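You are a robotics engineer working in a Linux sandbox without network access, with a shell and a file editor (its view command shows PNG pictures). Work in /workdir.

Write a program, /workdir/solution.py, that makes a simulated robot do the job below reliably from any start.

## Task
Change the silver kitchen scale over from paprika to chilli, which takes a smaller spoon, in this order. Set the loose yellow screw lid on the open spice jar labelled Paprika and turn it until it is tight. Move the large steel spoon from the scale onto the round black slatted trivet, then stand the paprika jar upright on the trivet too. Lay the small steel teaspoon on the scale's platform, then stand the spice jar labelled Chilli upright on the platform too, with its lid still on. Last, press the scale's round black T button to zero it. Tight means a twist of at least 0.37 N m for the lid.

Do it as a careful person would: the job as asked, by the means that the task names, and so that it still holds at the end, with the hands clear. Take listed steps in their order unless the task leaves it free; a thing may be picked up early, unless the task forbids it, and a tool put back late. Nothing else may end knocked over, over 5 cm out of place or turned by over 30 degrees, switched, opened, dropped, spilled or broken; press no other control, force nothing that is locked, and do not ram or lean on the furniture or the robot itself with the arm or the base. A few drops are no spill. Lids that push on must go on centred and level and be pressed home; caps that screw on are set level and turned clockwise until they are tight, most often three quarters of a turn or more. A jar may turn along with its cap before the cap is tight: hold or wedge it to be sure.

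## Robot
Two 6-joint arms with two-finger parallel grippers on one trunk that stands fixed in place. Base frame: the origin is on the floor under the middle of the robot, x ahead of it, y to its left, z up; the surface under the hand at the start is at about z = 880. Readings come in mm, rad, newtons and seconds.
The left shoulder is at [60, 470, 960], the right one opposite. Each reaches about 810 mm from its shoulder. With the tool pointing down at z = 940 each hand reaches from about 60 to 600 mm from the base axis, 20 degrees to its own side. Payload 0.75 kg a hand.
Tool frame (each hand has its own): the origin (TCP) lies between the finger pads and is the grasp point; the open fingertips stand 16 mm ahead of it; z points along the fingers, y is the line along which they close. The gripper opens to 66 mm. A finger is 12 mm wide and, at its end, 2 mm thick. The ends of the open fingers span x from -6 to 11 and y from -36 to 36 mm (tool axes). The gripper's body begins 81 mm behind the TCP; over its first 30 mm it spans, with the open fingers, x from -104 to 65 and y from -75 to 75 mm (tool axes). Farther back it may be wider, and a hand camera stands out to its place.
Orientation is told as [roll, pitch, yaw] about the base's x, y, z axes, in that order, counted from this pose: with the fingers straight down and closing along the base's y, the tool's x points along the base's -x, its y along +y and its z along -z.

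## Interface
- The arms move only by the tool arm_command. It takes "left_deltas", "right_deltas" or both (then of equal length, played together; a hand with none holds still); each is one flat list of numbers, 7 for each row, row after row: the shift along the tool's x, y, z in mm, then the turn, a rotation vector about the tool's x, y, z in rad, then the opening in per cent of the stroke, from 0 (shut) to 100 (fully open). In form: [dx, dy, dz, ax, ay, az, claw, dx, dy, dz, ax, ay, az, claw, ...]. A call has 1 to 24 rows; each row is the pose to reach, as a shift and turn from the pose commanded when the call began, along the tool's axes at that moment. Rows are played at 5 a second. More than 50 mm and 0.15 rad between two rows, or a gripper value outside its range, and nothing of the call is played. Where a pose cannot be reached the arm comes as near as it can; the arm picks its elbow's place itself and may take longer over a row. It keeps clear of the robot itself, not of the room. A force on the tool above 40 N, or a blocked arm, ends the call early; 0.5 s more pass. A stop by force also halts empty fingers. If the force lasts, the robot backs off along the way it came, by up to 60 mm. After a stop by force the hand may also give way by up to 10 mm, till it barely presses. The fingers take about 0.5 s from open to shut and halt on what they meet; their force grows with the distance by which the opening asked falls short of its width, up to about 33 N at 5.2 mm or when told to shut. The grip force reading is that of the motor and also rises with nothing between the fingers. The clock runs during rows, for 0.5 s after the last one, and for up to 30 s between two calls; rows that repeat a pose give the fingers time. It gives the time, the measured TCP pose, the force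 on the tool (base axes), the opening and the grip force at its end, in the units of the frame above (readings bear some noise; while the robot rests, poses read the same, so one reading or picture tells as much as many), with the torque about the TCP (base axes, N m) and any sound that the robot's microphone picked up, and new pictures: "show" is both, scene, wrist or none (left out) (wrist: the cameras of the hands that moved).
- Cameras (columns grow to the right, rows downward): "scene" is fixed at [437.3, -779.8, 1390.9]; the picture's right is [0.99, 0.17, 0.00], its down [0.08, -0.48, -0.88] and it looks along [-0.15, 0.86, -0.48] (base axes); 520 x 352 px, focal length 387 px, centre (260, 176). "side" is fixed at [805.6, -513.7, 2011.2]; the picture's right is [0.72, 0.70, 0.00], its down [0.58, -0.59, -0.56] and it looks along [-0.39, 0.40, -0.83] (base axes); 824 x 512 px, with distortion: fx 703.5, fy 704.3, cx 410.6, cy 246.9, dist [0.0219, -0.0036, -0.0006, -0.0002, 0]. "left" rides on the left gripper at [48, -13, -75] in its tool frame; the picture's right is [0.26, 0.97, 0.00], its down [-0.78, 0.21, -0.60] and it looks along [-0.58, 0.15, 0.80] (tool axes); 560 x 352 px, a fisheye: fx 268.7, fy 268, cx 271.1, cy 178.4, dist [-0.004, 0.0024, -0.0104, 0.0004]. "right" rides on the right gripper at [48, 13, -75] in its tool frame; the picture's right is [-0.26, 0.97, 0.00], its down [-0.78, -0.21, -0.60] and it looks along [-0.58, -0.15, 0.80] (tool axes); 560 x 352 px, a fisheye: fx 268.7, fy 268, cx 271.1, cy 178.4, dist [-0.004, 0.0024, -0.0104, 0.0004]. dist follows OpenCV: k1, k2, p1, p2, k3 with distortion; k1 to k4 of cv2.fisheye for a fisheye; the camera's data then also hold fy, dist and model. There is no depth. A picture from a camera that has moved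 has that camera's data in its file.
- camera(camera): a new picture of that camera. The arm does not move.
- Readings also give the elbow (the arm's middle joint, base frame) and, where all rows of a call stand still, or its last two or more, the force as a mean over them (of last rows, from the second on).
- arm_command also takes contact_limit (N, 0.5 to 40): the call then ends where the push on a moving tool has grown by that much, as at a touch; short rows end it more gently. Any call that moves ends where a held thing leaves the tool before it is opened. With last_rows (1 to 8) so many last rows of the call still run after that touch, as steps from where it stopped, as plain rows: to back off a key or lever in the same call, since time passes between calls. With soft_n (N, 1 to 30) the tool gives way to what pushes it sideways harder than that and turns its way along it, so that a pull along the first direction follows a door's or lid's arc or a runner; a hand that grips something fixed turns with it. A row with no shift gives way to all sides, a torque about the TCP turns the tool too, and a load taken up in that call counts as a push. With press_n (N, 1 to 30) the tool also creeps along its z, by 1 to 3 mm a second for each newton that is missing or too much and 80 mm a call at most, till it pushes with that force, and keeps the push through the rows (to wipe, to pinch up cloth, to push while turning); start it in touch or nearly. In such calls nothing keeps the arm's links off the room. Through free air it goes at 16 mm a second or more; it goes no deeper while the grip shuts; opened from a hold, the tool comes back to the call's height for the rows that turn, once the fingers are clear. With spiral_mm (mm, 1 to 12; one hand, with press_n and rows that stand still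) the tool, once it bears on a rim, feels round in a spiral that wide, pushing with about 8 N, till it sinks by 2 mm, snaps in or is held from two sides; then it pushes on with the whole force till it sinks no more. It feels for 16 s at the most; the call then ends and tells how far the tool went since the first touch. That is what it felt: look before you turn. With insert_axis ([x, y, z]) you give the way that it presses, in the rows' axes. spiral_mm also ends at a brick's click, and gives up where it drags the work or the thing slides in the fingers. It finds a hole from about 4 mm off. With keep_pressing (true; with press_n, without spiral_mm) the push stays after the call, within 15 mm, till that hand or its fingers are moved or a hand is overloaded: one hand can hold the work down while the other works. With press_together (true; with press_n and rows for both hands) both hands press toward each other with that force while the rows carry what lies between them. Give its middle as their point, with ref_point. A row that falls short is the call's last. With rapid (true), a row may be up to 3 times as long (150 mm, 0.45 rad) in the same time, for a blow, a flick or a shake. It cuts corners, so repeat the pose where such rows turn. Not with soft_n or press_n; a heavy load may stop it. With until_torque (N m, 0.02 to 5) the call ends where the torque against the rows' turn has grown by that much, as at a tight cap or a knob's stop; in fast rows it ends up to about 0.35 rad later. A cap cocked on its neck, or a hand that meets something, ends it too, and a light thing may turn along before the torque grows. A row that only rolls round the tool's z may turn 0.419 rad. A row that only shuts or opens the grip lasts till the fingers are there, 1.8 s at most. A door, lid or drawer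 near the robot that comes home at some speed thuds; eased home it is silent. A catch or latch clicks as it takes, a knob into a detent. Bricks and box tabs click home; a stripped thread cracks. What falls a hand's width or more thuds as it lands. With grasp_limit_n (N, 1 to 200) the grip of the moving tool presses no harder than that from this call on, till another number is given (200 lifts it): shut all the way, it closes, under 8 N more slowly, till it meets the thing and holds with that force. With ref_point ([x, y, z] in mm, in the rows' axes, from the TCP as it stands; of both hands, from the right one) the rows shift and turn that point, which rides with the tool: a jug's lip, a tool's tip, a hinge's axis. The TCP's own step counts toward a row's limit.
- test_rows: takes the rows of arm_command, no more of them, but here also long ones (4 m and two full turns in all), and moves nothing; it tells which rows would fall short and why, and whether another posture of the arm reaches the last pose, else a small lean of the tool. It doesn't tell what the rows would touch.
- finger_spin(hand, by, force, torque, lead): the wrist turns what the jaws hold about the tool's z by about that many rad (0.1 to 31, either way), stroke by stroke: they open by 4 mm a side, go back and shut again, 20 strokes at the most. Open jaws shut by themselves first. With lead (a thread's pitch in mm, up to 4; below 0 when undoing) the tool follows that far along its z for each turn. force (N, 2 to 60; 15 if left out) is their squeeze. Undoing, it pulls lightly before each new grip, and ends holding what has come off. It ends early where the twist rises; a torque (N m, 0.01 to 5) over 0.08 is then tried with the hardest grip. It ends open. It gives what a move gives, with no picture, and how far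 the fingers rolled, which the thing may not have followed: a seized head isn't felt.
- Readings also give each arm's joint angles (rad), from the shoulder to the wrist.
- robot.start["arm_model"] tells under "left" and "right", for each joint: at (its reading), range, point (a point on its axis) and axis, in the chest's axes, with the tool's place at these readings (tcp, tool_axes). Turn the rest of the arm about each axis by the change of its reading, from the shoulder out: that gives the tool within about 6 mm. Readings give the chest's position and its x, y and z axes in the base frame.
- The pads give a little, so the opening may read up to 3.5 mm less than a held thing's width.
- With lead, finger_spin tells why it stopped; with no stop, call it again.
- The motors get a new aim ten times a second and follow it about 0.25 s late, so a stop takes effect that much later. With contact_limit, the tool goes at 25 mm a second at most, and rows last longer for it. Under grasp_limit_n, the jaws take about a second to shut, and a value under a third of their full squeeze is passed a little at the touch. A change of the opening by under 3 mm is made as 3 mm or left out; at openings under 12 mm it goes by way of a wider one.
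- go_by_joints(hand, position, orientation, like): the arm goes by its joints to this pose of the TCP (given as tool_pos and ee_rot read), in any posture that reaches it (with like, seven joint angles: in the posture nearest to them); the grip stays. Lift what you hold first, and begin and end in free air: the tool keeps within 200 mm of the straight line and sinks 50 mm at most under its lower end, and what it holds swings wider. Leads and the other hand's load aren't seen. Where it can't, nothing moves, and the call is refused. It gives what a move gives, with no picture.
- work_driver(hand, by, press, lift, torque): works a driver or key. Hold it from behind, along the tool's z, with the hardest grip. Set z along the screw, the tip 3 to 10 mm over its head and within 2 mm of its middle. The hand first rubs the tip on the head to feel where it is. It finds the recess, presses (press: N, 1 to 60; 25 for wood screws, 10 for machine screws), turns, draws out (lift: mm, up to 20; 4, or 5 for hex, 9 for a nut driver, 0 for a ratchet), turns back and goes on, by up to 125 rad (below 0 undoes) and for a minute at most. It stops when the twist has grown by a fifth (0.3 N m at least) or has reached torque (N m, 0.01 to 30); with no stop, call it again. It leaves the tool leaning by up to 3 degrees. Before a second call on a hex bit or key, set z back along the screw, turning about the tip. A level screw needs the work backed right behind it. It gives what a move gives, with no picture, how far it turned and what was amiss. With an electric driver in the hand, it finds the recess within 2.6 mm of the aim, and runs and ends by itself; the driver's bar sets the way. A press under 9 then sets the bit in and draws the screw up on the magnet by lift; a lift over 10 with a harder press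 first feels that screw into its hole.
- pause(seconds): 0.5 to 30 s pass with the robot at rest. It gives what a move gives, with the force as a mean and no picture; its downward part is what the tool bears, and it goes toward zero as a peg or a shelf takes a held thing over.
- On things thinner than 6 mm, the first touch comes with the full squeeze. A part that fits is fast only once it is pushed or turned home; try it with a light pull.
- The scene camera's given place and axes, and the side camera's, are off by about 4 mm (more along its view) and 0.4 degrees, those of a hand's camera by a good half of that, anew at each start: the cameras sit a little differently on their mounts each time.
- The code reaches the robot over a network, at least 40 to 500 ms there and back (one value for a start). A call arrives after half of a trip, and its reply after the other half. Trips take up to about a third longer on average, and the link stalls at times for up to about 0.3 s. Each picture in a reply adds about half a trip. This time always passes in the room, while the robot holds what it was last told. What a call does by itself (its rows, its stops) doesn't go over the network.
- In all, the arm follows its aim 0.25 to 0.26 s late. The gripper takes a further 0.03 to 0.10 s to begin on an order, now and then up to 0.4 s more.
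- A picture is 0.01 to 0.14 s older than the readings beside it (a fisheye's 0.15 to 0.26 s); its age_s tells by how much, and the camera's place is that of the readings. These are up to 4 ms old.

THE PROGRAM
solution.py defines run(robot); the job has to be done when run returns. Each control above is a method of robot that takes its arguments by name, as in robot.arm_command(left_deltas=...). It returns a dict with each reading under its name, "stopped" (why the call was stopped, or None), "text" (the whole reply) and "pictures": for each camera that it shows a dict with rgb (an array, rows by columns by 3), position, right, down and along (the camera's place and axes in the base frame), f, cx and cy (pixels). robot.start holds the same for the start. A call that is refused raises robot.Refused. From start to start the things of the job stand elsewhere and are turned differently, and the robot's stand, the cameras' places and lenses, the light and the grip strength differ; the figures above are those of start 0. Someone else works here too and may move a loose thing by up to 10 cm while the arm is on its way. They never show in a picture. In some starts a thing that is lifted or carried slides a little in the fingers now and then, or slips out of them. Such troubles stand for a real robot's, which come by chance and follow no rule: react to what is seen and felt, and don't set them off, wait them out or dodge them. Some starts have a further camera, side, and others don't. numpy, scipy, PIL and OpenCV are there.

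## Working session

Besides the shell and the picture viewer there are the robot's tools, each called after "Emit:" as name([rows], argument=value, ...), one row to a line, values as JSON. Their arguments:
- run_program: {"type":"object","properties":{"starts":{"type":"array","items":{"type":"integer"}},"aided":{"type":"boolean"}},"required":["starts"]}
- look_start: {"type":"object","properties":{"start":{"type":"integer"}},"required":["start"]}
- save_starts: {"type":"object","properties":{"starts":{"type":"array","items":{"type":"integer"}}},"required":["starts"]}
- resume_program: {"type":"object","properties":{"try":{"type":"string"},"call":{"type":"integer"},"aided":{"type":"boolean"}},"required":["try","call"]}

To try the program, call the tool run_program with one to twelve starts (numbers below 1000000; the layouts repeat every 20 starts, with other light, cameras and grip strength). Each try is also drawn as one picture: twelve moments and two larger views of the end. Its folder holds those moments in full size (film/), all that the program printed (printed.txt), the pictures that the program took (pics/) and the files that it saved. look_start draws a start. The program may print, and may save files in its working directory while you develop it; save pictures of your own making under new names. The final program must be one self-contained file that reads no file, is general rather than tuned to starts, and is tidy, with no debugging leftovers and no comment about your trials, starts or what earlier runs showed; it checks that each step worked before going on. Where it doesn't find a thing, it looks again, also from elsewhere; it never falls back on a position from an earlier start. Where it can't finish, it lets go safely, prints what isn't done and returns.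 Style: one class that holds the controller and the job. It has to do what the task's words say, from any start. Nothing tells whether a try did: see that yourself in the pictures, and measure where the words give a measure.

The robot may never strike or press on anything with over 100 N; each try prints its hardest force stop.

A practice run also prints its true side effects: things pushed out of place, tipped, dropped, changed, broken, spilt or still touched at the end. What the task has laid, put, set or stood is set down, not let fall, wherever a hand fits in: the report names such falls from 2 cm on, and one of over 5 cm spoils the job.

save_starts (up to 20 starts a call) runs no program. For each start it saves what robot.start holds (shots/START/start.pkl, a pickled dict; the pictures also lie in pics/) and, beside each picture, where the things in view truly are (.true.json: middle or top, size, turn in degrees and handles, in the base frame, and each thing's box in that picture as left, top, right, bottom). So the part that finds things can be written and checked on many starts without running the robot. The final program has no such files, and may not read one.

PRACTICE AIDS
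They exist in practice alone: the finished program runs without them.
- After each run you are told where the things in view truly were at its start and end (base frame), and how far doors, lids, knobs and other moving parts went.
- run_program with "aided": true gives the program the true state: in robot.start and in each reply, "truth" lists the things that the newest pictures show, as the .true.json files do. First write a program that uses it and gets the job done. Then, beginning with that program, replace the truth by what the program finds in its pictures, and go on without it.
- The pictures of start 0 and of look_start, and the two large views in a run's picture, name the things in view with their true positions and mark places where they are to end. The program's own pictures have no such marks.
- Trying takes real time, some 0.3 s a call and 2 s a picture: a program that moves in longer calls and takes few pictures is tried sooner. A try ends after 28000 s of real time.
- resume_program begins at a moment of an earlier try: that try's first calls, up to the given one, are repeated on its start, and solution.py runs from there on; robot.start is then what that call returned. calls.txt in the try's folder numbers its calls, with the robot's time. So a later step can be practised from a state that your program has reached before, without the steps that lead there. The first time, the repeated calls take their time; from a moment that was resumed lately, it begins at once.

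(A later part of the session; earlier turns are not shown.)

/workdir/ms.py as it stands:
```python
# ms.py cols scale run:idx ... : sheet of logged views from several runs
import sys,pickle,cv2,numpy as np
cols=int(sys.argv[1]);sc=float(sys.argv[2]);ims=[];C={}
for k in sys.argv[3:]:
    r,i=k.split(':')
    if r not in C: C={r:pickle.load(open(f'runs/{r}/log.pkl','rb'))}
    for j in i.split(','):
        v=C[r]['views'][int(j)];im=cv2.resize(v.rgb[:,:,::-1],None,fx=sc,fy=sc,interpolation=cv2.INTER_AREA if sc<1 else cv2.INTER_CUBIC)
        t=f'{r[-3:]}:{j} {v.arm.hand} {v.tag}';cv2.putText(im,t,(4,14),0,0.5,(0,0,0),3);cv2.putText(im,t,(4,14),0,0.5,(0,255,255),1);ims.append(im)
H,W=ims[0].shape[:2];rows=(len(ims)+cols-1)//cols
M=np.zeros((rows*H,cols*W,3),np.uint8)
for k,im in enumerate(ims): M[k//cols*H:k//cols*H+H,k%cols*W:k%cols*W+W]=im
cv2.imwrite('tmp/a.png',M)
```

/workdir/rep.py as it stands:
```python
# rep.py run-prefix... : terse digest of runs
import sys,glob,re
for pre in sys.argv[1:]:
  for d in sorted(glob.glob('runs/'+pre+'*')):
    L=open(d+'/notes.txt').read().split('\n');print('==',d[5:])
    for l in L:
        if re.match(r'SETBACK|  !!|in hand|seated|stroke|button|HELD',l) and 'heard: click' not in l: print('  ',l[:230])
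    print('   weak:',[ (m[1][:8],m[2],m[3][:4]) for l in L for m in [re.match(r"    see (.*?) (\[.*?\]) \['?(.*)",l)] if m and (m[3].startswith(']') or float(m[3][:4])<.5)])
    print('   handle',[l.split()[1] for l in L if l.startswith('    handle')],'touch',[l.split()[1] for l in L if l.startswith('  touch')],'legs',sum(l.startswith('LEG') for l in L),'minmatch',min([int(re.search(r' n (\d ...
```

```bash
cd /workdir; python3 rep.py 010; grep -A12 -m2 'LEG large' runs/010_start122/notes.txt | cut -c1-170 | tail -16;  grep -B6 -A8 'left the tool' runs/010_start130/notes.txt | cut -c1-170
```

```text
== 010_start122
   in hand [-3.4  0.3  1.6] 0.6071428571428571
   seated [ 0.7 -1.2 -2.3] 0.5535714285714286
   stroke 260.0 [0.08, 0.13, 0.12, 0.13, 0.13, 0.07, 0.06, 0.07, 0.08, 0.12, 0.05, 0.08, 0.09, 0.09, 0.13, 0.13, 0.43, 0.59] [ 1.2 -0.5 -1.3] 37.5
   stroke 280.0 [0.36, 0.64] [-2.3 -1.8 -0.8] 37.5
   SETBACK the large spoon has moved
   SETBACK the large spoon has moved
   SETBACK the large spoon has moved
   SETBACK the large spoon has moved
   SETBACK the large spoon has moved
   weak: [('teaspoon', '[7, 8, 9]', '0.47'), ('large sp', '[30]', '0.40'), ('large sp', '[31]', '0.46'), ('large sp', '[33]', '0.41'), ('large sp', '[35]', '0.47'), ('large sp', '[37]', '0.41'), ('large sp', '[39]', '0.44')]
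   handle ['0.88'] touch ['-3.7', '-0.7', '-2.3'] legs 8 minmatch 48
== 010_start123
   in hand [-1.7  0.4  1.6] 0.5535714285714286
   seated [ 1.7 -1.5  8.3] 0.6428571428571429
   SETBACK the lid does not go onto the neck
   in hand [-2.3  0.4  0.1] 0.7142857142857143
   seated [ 1.6 -0.8  6.4] 0.7321428571428571
   SETBACK the lid does not go onto the neck
   in hand [0.2 0.2 3.1] 0.7321428571428571
   seated [1.4 0.2 8. ] 0.8214285714285714
   SETBACK the lid does not go onto the neck
   in hand [-2.8  0.3 -0.6] 0.5892857142857143
   seated [ 1.5 -1.   9.8] 0.5
   SETBACK the lid does not go onto the neck
   in hand [-1.3  0.3  0.2] 0.5535714285714286
   seated [ 1.1 -0.4  8.1] 0.6785714285714286
   SETBACK the lid does not go onto the neck
   weak: [('large sp', '[7, 8, 9]', '0.42'), ('teaspoon', '[7, 8, 9]', '0.31'), ('paprika ', '[30, 31]', '0.49'), ('paprika ', '[48, 49]', '0.44')]
   handle [] touch ['10.4', '3.6', '5.5', '-0.4', '8.2', '0.0', '9.8', '1.7', '9.5', '-2.5'] legs 5 minmatch 40
== 010_start130
   SETBACK the paprika jar is not where it was
   in hand [-0.9  0.2  2.7] 0.7678571428571429
   seated [ 1.1 -0.2 -1.5] 0.6607142857142857
   stroke 265.0 [0.09, 0.03, 0.12, 0.12, 0.08, 0.13, 0.09, 0.1, 0.06, 0.11, 0.07, 0.12, 0.08, 0.07, 0.07, 0.08, 0.38, 0.29, 0.44] [ 0.  -1.3 -0.7] 37.2
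   stroke 280.0 [0.69] [-0.8  0.6 -2. ] 37.4
     !! call 249 t 393.5 ['stopped in row 5 (left hand): the held thing left the tool; the commanded pose is now the measured one']
   SETBACK the left arm stopped short: stopped in row 5 (left hand): the held thing left the tool; the commanded pose is now the measured one
   button [0.8 0.7 0. ] 1.0
   weak: [('paprika ', '[12, 13]', ']'), ('paprika ', '[17]', ']'), ('paprika ', '[21, 22]', '0.41')]
   handle ['0.91', '0.93', '0.97', '0.97'] touch ['3.7', '1.4', '1.4', '13.3', '2.5', '-1.4', '0.1', '4.1', '-3.0'] legs 9 minmatch 40
== 010_start131
   in hand [-0.4  0.2  1.5] 0.7678571428571429
   seated [0.8 0.5 6.4] 0.7857142857142857
   SETBACK the lid does not go onto the neck
   in hand [-2.8  0.2 -1.1] 0.6964285714285714
   seated [ 1.1 -0.9 -2.8] 0.6428571428571429
   stroke 265.0 [0.08, 0.07, 0.02, 0.06, 0.07, 0.04, 0.1, 0.07, 0.09, 0.09, 0.07, 0.04, 0.06, 0.07, 0.08, 0.1, 0.44, 0.57, 0.65] [ 1.2  0.5 -0.4] 37.7
   SETBACK the teaspoon is not where it was
   SETBACK the teaspoon has moved
   button [0.3 0.8 0. ] 1.0
   weak: [('large sp', '[7, 8, 9]', '0.38'), ('large sp', '[44]', '0.47'), ('teaspoon', '[53]', '0.36')]
   handle ['0.97', '0.94', '0.01', '0.99'] touch ['7.0', '-0.8', '-3.0', '-1.0', '-0.9', '-1.5', '-1.3', '0.1', '-0.2', '-2.8'] legs 10 minmatch 22
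  touch -2.3 [-0.6 -1.6] [10.5, -17.5, 15.5] gap 3.9
  look 30 left put/bring call 148 t 270.5 n 103 [-0.2  0.6 -0.3]
    see large spoon [30] ['0.40 [365.5   3.2 880. ] 179', '0.26 [341.  210.6 898. ] -104', '0.26 [245.2   7.2 880. ] -5']
LEG large spoon right [363.5   3.2 898.  358.9   0. ] -> [ 328.1 -262.8  916.   349.     0. ] 0.0s
  look 31 right pick/bring call 151 t 280.2 n 112 [-0.2 -0.4  0. ]
    see large spoon [31] ['0.46 [352.5   2.4 880. ] -178', '0.45 [352.5  -1.2 880. ] 178', '0.32 [339.9 212.9 898. ] -102']
SETBACK the large spoon has moved
  look 32 right view_of/find call 153 t 286.0 n 143 [ 0.   0.2 -0.1]
    see trivet [32] ['1.00 [ 331.1 -283.7  898. ] 79']
LEG large spoon right [350.5   2.3 898.    1.8   0. ] -> [ 328.1 -262.8  916.   349.     0. ] 0.0s
  look 33 right pick/bring call 155 t 290.3 n 113 [-0.2 -0.4 -0.1]
    see large spoon [33] ['0.41 [365.3  -0.9 880. ] 177', '0.28 [336.5 124.9 898. ] 102', '0.26 [339.7 213.8 898. ] -93']
SETBACK the large spoon has moved
  look 34 right view_of/find call 157 t 296.2 n 141 [-0.   0.3 -0. ]
    see trivet [34] ['1.00 [ 331.1 -283.6  898. ] 79']
LEG large spoon right [363.3  -0.8 898.  357.1   0. ] -> [ 328.  -262.6  916.   349.     0. ] 0.0s
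LEG teaspoon left [286.  238.1 898.  -75.3   0. ] -> [500.4 208.5 916.  315.6   0. ] 0.0s
  look 51 left pick/bring call 241 t 380.8 n 119 [ 1.7 -1.2  0.3]
    see teaspoon [51] ['0.72 [285.4 241.  880. ] -76', '0.72 [285.4 241.  880. ] -76', '0.71 [285.4 240.1 880. ] -76']
  look 52 left pick/bring call 244 t 386.1 n 131 [ 0.3 -2.   1.7]
    handle 0.97 [285.8 241.1 880. ] -75.0
  carry 16 gap 4.8 z 929.0 929.0 mid [401.5 220.4 929.3 -58.4  -0.1] 0.0s
  !! call 249 t 393.5 ['stopped in row 5 (left hand): the held thing left the tool; the commanded pose is now the measured one']
SETBACK the left arm stopped short: stopped in row 5 (left hand): the held thing left the tool; the commanded pose is now the measured one
  look 53 left view_of/find call 254 t 400.5 n 125 [ 1.3 -0.6 -0.2]
    see teaspoon [53] ['0.67 [284.9 248.3 880. ] -74', '0.67 [285.2 248.  880. ] -74', '0.62 [285.3 243.8 880. ] -76']
LEG teaspoon left [286.8 241.9 898.  -73.8   0. ] -> [500.4 208.5 916.  315.6   0. ] 0.0s
  look 54 left pick/bring call 256 t 405.0 n 127 [ 1.  -1.3  0.4]
    see teaspoon [54] ['0.73 [285.6 246.2 880. ] -74', '0.73 [285.8 246.5 880. ] -74', '0.69 [287.4 242.3 880. ] -73']
  look 55 left pick/bring call 259 t 410.5 n 135 [ 0.1 -1.6  1.2]
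    handle 0.97 [286.  246.4 880. ] -74.0
  carry 16 gap 4.8 z 930.0 930.0 mid [401.4 223.2 930.1 -58.    0.1] 0.0s
```

```bash
cd /workdir; python3 ms.py 3 0.75 010_start122:30,31,33 010_start123:12,13,15 010_start130:12,13,17; grep -B3 -A3 'touch 13.3' runs/010_start130/notes.txt | cut -c1-150; grep -E 'see paprika|touch' runs/010_start123/notes.txt | cut -c1-100;  grep -E 'see paprika' runs/010_start130/notes.txt | cut -c1-100 | head -6
```

```text
    handle 0.91 [460.8 269.5 898. ] 176.0
  carry 21 gap 5.3 z 933.0 933.0 mid [459.3 120.1 932.9 -47.1  30.2] 0.0s
  look 37 left put/bring call 181 t 292.1 n 66 [-1.9  1.3  0.6]
  touch 13.3 [ 0.9 -3.1] [-22.9, 23.5, -3.4] gap 5.3
  look 39 left put/bring call 188 t 300.6 n 60 [-0.1  0.9 -0.6]
    see large spoon [39] ['0.53 [471.  -50.8 880. ] 91', '0.48 [471.1 -37.6 880. ] 91']
LEG large spoon right [471.  -47.1 899.8  91.1  15. ] -> [ 402.8 -249.5  917.8   23.    15. ] 0.0s
    see paprika jar [7, 8, 9] ['0.61 [429.  147.7 898. ] 0', '0.61 [429.  147.7 898. ] 0']
    see paprika jar [12, 13] ['0.51 [429.4 147.5 898. ] 0', '0.39 [275.2  -2.  880. ] 0']
  touch 10.4 [-0.1 -0.2] [16.9, -13.4, 10.1] gap 38.1
  touch 3.6 [ 0.2 -0.5] [10.7, -14.4, 2.1] gap 38.1
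    see paprika jar [21, 22] ['0.50 [429.4 147.5 898. ] 0', '0.42 [274.6  -3.  880. ] 0']
  touch 5.5 [0.1 0.2] [-2.1, 3.6, 7.4] gap 37.9
  touch -0.4 [0.2 1.1] [-8.5, 11.7, 3.0] gap 37.9
    see paprika jar [30, 31] ['0.49 [428.9 147.5 898. ] 0']
  touch 8.2 [0.8 0.4] [17.5, -15.9, 10.2] gap 37.8
  touch 0.0 [ 0.9 -0.4] [6.5, -10.8, 17.5] gap 37.8
    see paprika jar [39, 40] ['0.50 [429.8 148.4 898. ] 0', '0.41 [428.4 146.9 898. ] 0']
  touch 9.8 [-1.1  1. ] [-3.0, 2.7, 0.9] gap 37.6
  touch 1.7 [ 1.8 -1.4] [10.0, -15.5, 1.4] gap 37.6
    see paprika jar [48, 49] ['0.44 [428.2 147.2 898. ] 0']
  touch 9.5 [-0.4  0.3] [11.6, -10.3, 4.6] gap 37.8
  touch -2.5 [-0.   0.3] [0.2, 0.4, 11.3] gap 37.8
    see paprika jar [7, 8, 9] ['0.60 [467.3 200.3 898. ] 0', '0.60 [467.1 200.3 898. ] 0', '0.39 [46
    see paprika jar [12, 13] []
    see paprika jar [17] []
    see paprika jar [17, 18] ['0.56 [466.7 200.2 898. ] 0']
    see paprika jar [21, 22] ['0.41 [468.3 200.3 898. ] 0']
    see paprika jar [26] ['0.73 [465.9 201.2 898. ] 0']
```

View /workdir/tmp/a.png

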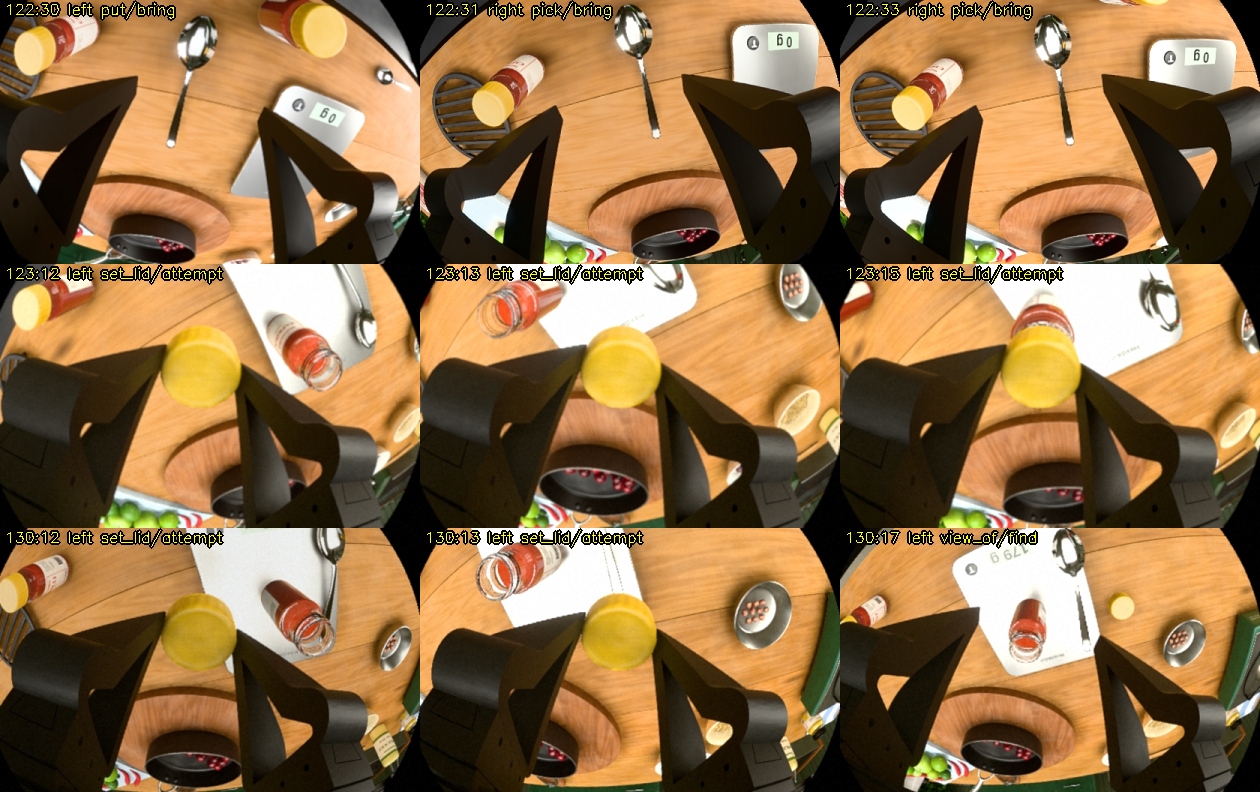

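```bash
cd /workdir && ls && wc -l src/*.py && cat src/a_geom.py
```

```text
base_exp.py
build.sh
dev.py
dv.py
e3.py
e4.py
e5.py
ed.py
exp1.py
exp2.py
full.py
lib.py
mont.py
ms.py
old
pics
reg.py
rep.py
runs
sheet.py
shots
solution.py
src
start0
summ.py
t1.py
t10.py
t11.py
t12.py
t13.py
t14.py
t15.py
t16.py
t2.py
t20.py
t21.py
t22.py
t23.py
t24.py
t3.py
t4.py
t5.py
t6.py
t7.py
t8.py
t9.py
tmp
vs.py
  394 src/a_geom.py
  358 src/a_see.py
  129 src/a_things.py
  233 src/b_ctrl.py
  265 src/c_world.py
  218 src/d_job.py
   58 src/z_dev.py
 1655 total
import math
from types import SimpleNamespace

import cv2
import numpy as np
from scipy.linalg import block_diag
from scipy.ndimage import maximum_filter1d
from scipy.spatial.transform import Rotation

HANDS = ("left", "right")
JOINTS = [0, 1, 3, 4, 5, 6]             # the readings carry a dummy third joint
UP = np.array([0.0, 0.0, 1.0])
DOWN = np.diag([-1.0, 1.0, -1.0])       # tool axes with the fingers straight down
TABLE = 880.0
DEG = math.pi / 180
REACH = 592.0                           # from the shoulder to the wrist, short of a straight elbow
TRAVEL = TABLE + 155                    # at this height an empty hand passes over everything

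# Sizes of the things, in mm.
LID_RADIUS, LID_HEIGHT = 19.5, 18.0
JAR_RADIUS, NECK_RADIUS, JAR_HEIGHT, SPICE_LEVEL, CLOSED_HEIGHT = 21.5, 16.6, 100.0, 62.0, 103.0
SEATED_HEIGHT = 106.5                   # with the lid set on but not yet screwed down
TEASPOON = 0.74                         # its size, as a share of the large spoon's
SCALE_HALF, SCALE_TOP = np.array([110.0, 85.0]), TABLE + 18
BUTTON = (-86.0, -55.0, 3.0)            # in the scale's axes, as is the platform
PLATFORM, PLATFORM_HALF = (18.0, 0.0), np.array([70.0, 73.0])
TRIVET_RADIUS, TRIVET_TOP, SLAT_PITCH = 90.0, TABLE + 18, 20.0

# Twists on the lid, in N m: what to aim for, and the least that is tight for sure, the wrist's friction allowed for.
FIRM_TWIST, LEAST_TWIST = 0.62, 0.5

# The map of the counter's wood grain: corner, cell size and cell counts.
MAP_CORNER = np.array([170.0, -520.0])
MAP_CELL = 1.25
MAP_SHAPE = (380, 900)

# The visible edges of an open finger, in tool axes.
FINGER_CORNERS = np.array([[12.3, 42.0, -4.3], [8.0, 33.0, 16.0], [-2.0, 33.0, 16.0], [-12.3, 35.8, -14.3]])
# Corners of a finger as the hand's camera sees it, with y counted from its pad.
FINGER_HULL = np.array([[8, 0, 17], [-2, 0, 17], [-36, 8, -81], [0, 45, -81], [25, 28, -56], [13, 10, -4.0]])

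# Spread of an arm's calibration: joint zeros, sag of shoulder, elbow and wrist,
# shift and turn of the hand, height of the base; then of one pose about it.
CALIBRATION_SPREAD = np.r_[[2.5 * DEG] * 6, [0.7 * DEG] * 3, [0.7] * 3, [0.3 * DEG] * 3, 3.0]
POSE_SPREAD = np.r_[[1.0] * 3, [0.25 * DEG] * 3]


# ---------------------------------------------------------------- geometry

def turn(vector):
    """Rotation matrix of a rotation vector."""
    return cv2.Rodrigues(np.asarray(vector, float))[0]


def turn_vector(matrix):
    return Rotation.from_matrix(matrix).as_rotvec()


def nearest_rotation(matrix):
    u, _, v = np.linalg.svd(np.asarray(matrix, float))
    return u @ v


def unit(vector):
    return vector / np.linalg.norm(vector, axis=-1, keepdims=True)


def wrap(angle, period=2 * math.pi):
    return (angle + period / 2) % period - period / 2


def heading(angle):
    return np.stack([np.cos(angle), np.sin(angle), np.zeros_like(angle, float)], -1)


def bearing(vector):
    return np.arctan2(vector[..., 1], vector[..., 0])


def at_height(point, z):
    return np.array([point[0], point[1], z], float)


def apart(a, b):
    """Distance between two points as seen from above."""
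    return math.hypot(a[0] - b[0], a[1] - b[1])


def tool_axes(stance):
    """Tool axes for stances (x, y, z, yaw, lean): the fingers lean from straight down toward the heading yaw."""
    ahead, aside, lean = heading(stance[..., 3]), heading(stance[..., 3] + math.pi / 2), stance[..., 4:]
    return np.stack([-ahead * np.cos(lean) - UP * np.sin(lean), aside, ahead * np.sin(lean) - UP * np.cos(lean)], -1)


def shifted(stance, shift):
    return stance + np.r_[shift, 0, 0]


def between(stances, stride):
    """Stances along straight legs through the given ones, at most `stride` mm and 0.1 rad apart."""
    legs = []
    for a, b in zip(stances, stances[1:]):
        count = math.ceil(max(np.linalg.norm(b[:3] - a[:3]) / stride, np.linalg.norm(b[3:] - a[3:]) / 0.1, 1))
        legs.append(np.linspace(a, b, count + 1)[1:])
    return np.vstack(legs)


def angle_about(axis, a, b):
    cross = (axis[0] * (a[1] * b[2] - a[2] * b[1]) + axis[1] * (a[2] * b[0] - a[0] * b[2])
             + axis[2] * (a[0] * b[1] - a[1] * b[0]))
    return math.atan2(cross, a @ b - (a @ axis) * (b @ axis))


# -------------------------------------------------------------- kinematics

def make_arm(start, hand):
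    model = start["arm_model"][hand]
    chest, origin = np.array(start["chest axes"], float).T, np.array(start["chest position"], float)
    picture = start["pictures"][hand]
    axes = Rotation.from_euler("xyz", start[hand + "_ee_rot"]).as_matrix() @ DOWN
    camera = nearest_rotation(np.array([picture[k] for k in ("right", "down", "along")]).T)
    return SimpleNamespace(
        hand=hand, at=np.array(model["at"])[JOINTS], range=np.array(model["range"])[JOINTS],
        point=np.array(model["point"])[JOINTS] @ chest.T + origin,
        axis=unit(np.array(model["axis"])[JOINTS] @ chest.T),
        tcp=chest @ model["tcp"] + origin, axes=nearest_rotation(chest @ np.array(model["tool_axes"]).T),
        camera_place=axes.T @ (picture["position"] - np.array(start[hand + "_tool_pos"])),
        camera_axes=axes.T @ camera, calibration=np.zeros(len(CALIBRATION_SPREAD)),
        residue=np.zeros(6), claw=100.0, held=None, load=None, aim=None, ways=np.zeros(6), adrift=True,
        twist=0.0, parked=False, steadying=False)


def chain(arm, q):
    """Nominal tool place and axes at the joint angles q, and each joint's point and axis."""
    rotation, shift, points, axes = np.eye(3), np.zeros(3), [], []
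    for point, axis, angle in zip(arm.point, arm.axis, q - arm.at):
        points.append(rotation @ point + shift)
        axes.append(rotation @ axis)
        rotation = rotation @ turn(axis * angle)
        shift = points[-1] - rotation @ point
    return rotation @ arm.tcp + shift, rotation @ arm.axes, np.array(points), np.array(axes)


def unchain(arm, place, axes, near, margin=0.0):
    """Nominal joint angles nearest to `near` for a tool pose, or None if there are none."""
    whole, axis = axes @ arm.axes.T, arm.axis
    upper, fore = arm.point[2] - arm.point[1], arm.point[4] - arm.point[2]
    wrist = place + whole @ (arm.point[4] - arm.tcp) - arm.point[1]
    lengths = np.linalg.norm(upper), np.linalg.norm(fore)
    if np.linalg.norm(wrist) > sum(lengths) - 0.5 - 100 * margin:
        return None
    waist = angle_about(axis[0], upper + fore, wrist)
    bend = angle_about(axis[2], upper, fore)
    cosine = (wrist @ wrist - upper @ upper - fore @ fore) / (2 * lengths[0] * lengths[1])
    elbow = math.copysign(math.acos(max(cosine, -1)), bend) - bend
    shoulder = angle_about(axis[1], upper + turn(axis[2] * elbow) @ fore, turn(-axis[0] * waist) @ wrist)
    rest = (turn(axis[0] * waist) @ turn(axis[1] * shoulder) @ turn(axis[2] * elbow)).T @ whole
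    found = []
    for sign in (1, -1):
        pitch = sign * math.acos(np.clip(axis[3] @ rest @ axis[5], -1, 1)) - angle_about(axis[4], axis[3], axis[5])
        roll = angle_about(axis[3], turn(axis[4] * pitch) @ axis[5], rest @ axis[5])
        spin = angle_about(axis[5], axis[4], (turn(axis[3] * roll) @ turn(axis[4] * pitch)).T @ rest @ axis[4])
        q = wrap(arm.at + [waist, shoulder, elbow, roll, pitch, spin])
        if np.all(q > arm.range[:, 0] + margin) and np.all(q < arm.range[:, 1] - margin):
            found.append(q)
    return min(found, key=lambda q: np.abs(q - near)[:5].sum(), default=None)


def dead_band(arm, q):
    """Middle and half width of the band in which the command may lead each joint without moving it."""
    place, _, points, _ = chain(arm, q)
    lever = apart((points[2] + points[4] + place) / 3, points[1])
    return (np.array([0, 0.275 - 0.00315 * lever, 0.2, 0, 0, 0]) * DEG,
            np.array([0.1, 0.625 + 0.00085 * lever, 0.42, 0.1, 0.2, 0.22]) * DEG)


def calibrated(arm, q):
    """True tool pose at the joint readings q, and how it changes with the calibration."""
    x = arm.calibration
    place, _, points, axes = chain(arm, q)
    load = np.zeros((6, 3))
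    for column, (joint, middle, span) in enumerate(((1, (points[2] + points[4] + place) / 3, 400.0),
                                                    (2, (points[4] + place) / 2, 300.0), (4, place, 400.0))):
        load[joint, column] = -np.cross(axes[joint], middle - points[joint])[2] / span
    place, tool, points, axes = chain(arm, q + x[:6] + load @ x[6:9])
    joints = np.vstack([np.cross(axes, place - points).T, axes.T])
    slope = np.hstack([joints, joints @ load, block_diag(tool, tool), np.r_[UP, 0, 0, 0][:, None]])
    return place + tool @ x[9:12] + UP * x[15], tool @ turn(x[12:15]), slope


def true_pose(arm, q, residue=None):
    place, axes, _ = calibrated(arm, q)
    residue = arm.residue if residue is None else residue
    return place + residue[:3], turn(residue[3:]) @ axes


def joints_for(arm, place, axes, near, margin=0.0):
    """Joint readings at which the tool truly has this pose, or None."""
    q = unchain(arm, place, axes, near, margin)
    if q is None:
        q = unchain(arm, place + 25 * unit(arm.point[1] - place + 200 * axes[:, 2]), axes, near)
    for _ in range(3):
        if q is None:
            return None
        nominal, true = chain(arm, q), true_pose(arm, q)
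        q = unchain(arm, place - true[0] + nominal[0], nominal[1] @ true[1].T @ axes, q, margin)
    return q


# ----------------------------------------------------------------- cameras

def make_view(picture, arm, q, gap):
    return SimpleNamespace(
        gap=gap,
        rgb=picture["rgb"], focal=np.array([picture["f"], picture.get("fy", picture["f"])]),
        centre=np.array([picture["cx"], picture["cy"]]), lens=[float(k) for k in picture["dist"]],
        arm=arm, q=q, residue=np.zeros(6), place=None, axes=None, tool=None)


def pose_view(view):
    """Place a view's camera by its arm's calibration and the view's own residue."""
    view.tool = place, axes = true_pose(view.arm, view.q, view.residue)
    view.place, view.axes = place + axes @ view.arm.camera_place, axes @ view.arm.camera_axes


def lens_factor(view, angle):
    k, square = view.lens, angle * angle
    return 1 + square * (k[0] + square * (k[1] + square * (k[2] + square * k[3])))


def project(view, points):
    """Pixels at which the fisheye shows these points."""
    local = (points - view.place) @ view.axes
    radius = np.hypot(local[..., 0], local[..., 1]) + 1e-9
    angle = np.minimum(np.arctan2(radius, local[..., 2]), 1.4)
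    return local[..., :2] * (angle * lens_factor(view, angle) / radius)[..., None] * view.focal + view.centre


def on_plane(view, z):
    """For each pixel, where it looks at the plane at height z."""
    flat = (np.indices(view.rgb.shape[:2])[::-1].transpose(1, 2, 0) - view.centre) / view.focal
    angle = radius = np.linalg.norm(flat, axis=-1, keepdims=True) + 1e-9
    for _ in range(2):
        angle = radius / lens_factor(view, angle)
    ways = np.concatenate([flat * np.sin(angle) / radius, np.cos(angle)], -1) @ view.axes.T
    return view.place + ways * (z - view.place[2]) / np.minimum(ways[..., 2:], -0.01)


def sample(image, pixels, outside=0, smooth=cv2.INTER_LINEAR):
    return cv2.remap(image, pixels.astype(np.float32), None, smooth, borderValue=[outside] * 4)


def plane_grid(corner, shape, cell, z):
    x, y = (corner[k] + cell * np.arange(shape[k]) for k in (0, 1))
    return np.stack(np.broadcast_arrays(x[:, None], y[None, :], float(z)), -1)


def blur(image, sigma):
    return cv2.GaussianBlur(image, (0, 0), sigma)


def masked_blur(image, mask, sigma):
    return blur(image * mask, sigma) / (blur(mask, sigma) + 1e-4)


def shrink(mask, size):
    return cv2.erode(mask.astype(np.uint8), np.ones((size, size)), borderValue=0) > 0


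def grow(mask, size):
    return cv2.dilate(mask.astype(np.uint8), np.ones((size, size))) > 0


def read_colours(view):
    """Log brightness, and the two log colour ratios taken relative to the counter's wood."""
    log = np.log(blur(view.rgb.astype(np.float32), 0.7) + 4)
    red, warm, light = log[..., 0] - log[..., 1], log[..., 1] - log[..., 2], log[..., 1]
    likely = (red > 0.15) & (red < 0.7) & (warm > 0.3) & (warm < 1.5) & (log[..., 0] > 4.2)
    usual = [np.median(c[likely]) for c in (red, warm, light)] if likely.sum() > 500 else [0.4, 0.8, 4.9]
    view.red, view.warm, view.light, view.usual = red - usual[0], warm - usual[1], light - usual[2], usual
    wood = (abs(view.red) < 0.12) & (abs(view.warm) < 0.3) & (abs(view.light) < 0.55)
    view.wood = cv2.morphologyEx(wood.astype(np.uint8), cv2.MORPH_CLOSE, np.ones((3, 3))) > 0


# ----------------------------------------------------------- the grain map

def grain_of(view):
    """A view's wood grain laid out on the map's cells, with a weight for each cell."""
    grid = plane_grid(MAP_CORNER, MAP_SHAPE, MAP_CELL, TABLE)
    pixels = project(view, grid)
    pixel_size = ((grid - view.place) ** 2).sum(-1) / max(view.place[2] - TABLE, 1) / view.focal[0]
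    mask = ((sample(shrink(view.wood, 5).astype(np.float32), pixels) > 0.99) & (pixel_size < 3.2)).astype(np.float32)
    light = np.log(view.rgb[..., :2].astype(np.float32).sum(-1) + 10)
    flat = np.where(pixel_size < 0.7, sample(blur(light, 1.0), pixels), sample(light, pixels, smooth=cv2.INTER_CUBIC))
    band = masked_blur(flat, mask, 0.9) - masked_blur(flat, mask, 3.5)
    band = np.clip(band / np.sqrt(masked_blur(band * band, mask, 8) + 1e-5), -2.5, 2.5) * mask
    return band, (mask / np.maximum(pixel_size, 1.0) ** 3).astype(np.float32)


def match_grain(first, second, reach, step, half=15):
    """Points of one grain picture and where the other shows them, within `reach` cells."""
    size = 2 * half + 1
    cover = [cv2.blur((weight > 0).astype(np.float32), (size, size)) for _, weight in (first, second)]
    padded, pairs = np.pad(second[0], reach + half), []
    for i in range(half, MAP_SHAPE[0] - half, step):
        for j in range(half, MAP_SHAPE[1] - half, step):
            if cover[0][i, j] < 0.6 or cover[1][i, j] < 0.5:
                continue
            patch = first[0][i - half:i + half + 1, j - half:j + half + 1]
            window = padded[i:i + size + 2 * reach, j:j + size + 2 * reach]
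            score = cv2.matchTemplate(window, patch, cv2.TM_CCORR) / ((patch * patch).sum() + 1e-3)
            a, b = np.unravel_index(score.argmax(), score.shape)
            if min(a, b) < 1 or max(a, b) >= 2 * reach or score[a, b] < 0.35:
                continue
            s = score[a - 1:a + 2, b - 1:b + 2]
            mixed = (s[2, 2] + s[0, 0] - s[0, 2] - s[2, 0]) / 4
            curve = -np.array([[s[2, 1] + s[0, 1] - 2 * s[1, 1], mixed], [mixed, s[1, 2] + s[1, 0] - 2 * s[1, 1]]])
            if np.linalg.det(curve) > 1e-5:
                fine = np.clip(np.linalg.solve(curve, [s[2, 1] - s[0, 1], s[1, 2] - s[1, 0]]) / 2, -1, 1)
                pairs.append([[i, j], [i + a - reach + fine[0], j + b - reach + fine[1]]])
    flat = np.reshape(pairs, (-1, 2, 2)) * MAP_CELL + MAP_CORNER
    points = np.concatenate([flat, np.full((len(flat), 2, 1), TABLE)], -1)
    return points[:, 0], points[:, 1]


def sight_lines(view, points):
    return unit((points - view.place) @ view.axes)


def on_counter(view, lines):
    """Where sight lines meet the counter, and how that changes with the tool's pose."""
    ways = lines @ view.axes.T
    points = view.place + ways * ((TABLE - view.place[2]) / ways[:, 2])[:, None]
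    slide = np.eye(3)[:2] - (ways[:, :2] / ways[:, 2:])[:, :, None] * UP
    return points[:, :2], np.concatenate([slide, np.cross((points - view.tool[0])[:, None], slide)], -1)


# ------------------------------------------------------------ fitting outlines

def find_steps(image, pixels, normals, reach):
    """Along each normal, the offset and size of the image's steepest fall within `reach` pixels."""
    offsets = np.arange(-reach - 1, reach + 1.01, 0.5)
    profile = sample(image, pixels[:, None] + normals[:, None] * offsets[:, None], np.nan)
    fall = np.nan_to_num(profile[:, :-2] - profile[:, 2:])
    best = fall[:, 1:-1].argmax(1) + 1
    before, peak, after = (fall[np.arange(len(fall)), best + k] for k in (-1, 0, 1))
    fine = np.clip((before - after) / np.minimum(before - 2 * peak + after, -1e-6) / 2, -0.5, 0.5)
    size = np.where((peak >= before) & (peak >= after), peak, 0)
    return offsets[best + 1] + 0.5 * fine, np.where(np.isnan(profile).any(1), -1, size)


def fit_outline(outline, guess, spread, images, reaches, least_step):
    """Fit the parameters of an outline to the edges in some pictures.

    outline(parameters) gives, for each picture, the outline's pixels and pixels just outside
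    them; the pictures are brighter inside. Gives the parameters and the share of points that fit.
    """
    guess, spread = np.array(guess, float), np.array(spread, float)
    x = guess.copy()
    for reach in reaches:
        drawn = outline(x)
        normals = [unit(outside - pixels) for pixels, outside in drawn]
        found = [find_steps(image, pixels, n, reach) for image, (pixels, _), n in zip(images, drawn, normals)]
        miss, step = (np.concatenate(part) for part in zip(*found))
        slope = np.array([np.concatenate([((moved[0] - base[0]) * n).sum(1)
                                          for moved, base, n in zip(outline(x + nudge), drawn, normals)])
                          for nudge in np.diag(spread * 0.01)]).T * 100
        change = np.zeros(len(x))
        for tolerance in (max(reach / 2, 0.7), max(reach / 4, 0.7), max(reach / 8, 0.7)):
            weight = (step > least_step) / (1 + ((miss - slope @ change) / tolerance) ** 2) ** 2 / tolerance ** 2
            change = np.linalg.solve(slope.T @ (slope * weight[:, None]) + np.eye(len(x)),
                                     slope.T @ (miss * weight) + (guess - x) / spread)
        x = x + change * spread
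    fitting = (step > least_step) & (abs(miss - slope @ change) < 1.2)
    return x, float(fitting.sum() / max((step >= 0).sum(), 0.7 * len(step)))


def fit_mount(views):
    """The hand camera's place on the tool, from the open fingers' edges in its pictures."""
    probe = SimpleNamespace(**vars(views[0]))
    probe.axes, along = probe.arm.camera_axes, np.linspace(0.15, 0.85, 14)[:, None]

    def outline(place):
        probe.place, pixels, outside = place, [], []
        for side in (1, -1):
            corners = project(probe, FINGER_CORNERS * [1, side, 1])
            for first, second in zip(corners, corners[1:]):
                normal = unit(second - first)[::-1] * [1, -1]
                pixels.append(first + along * (second - first))
                outside.append(pixels[-1] + normal * np.sign(normal @ (first - corners.mean(0))))
        return [(np.vstack(pixels), np.vstack(outside))]

    image = np.median([np.sqrt(blur(view.rgb[..., 0].astype(np.float32), 0.5)) for view in views], axis=0)
    return fit_outline(outline, probe.arm.camera_place, [2.5] * 3, [-image], (14, 10, 6, 3, 2, 2), 0.5)
```

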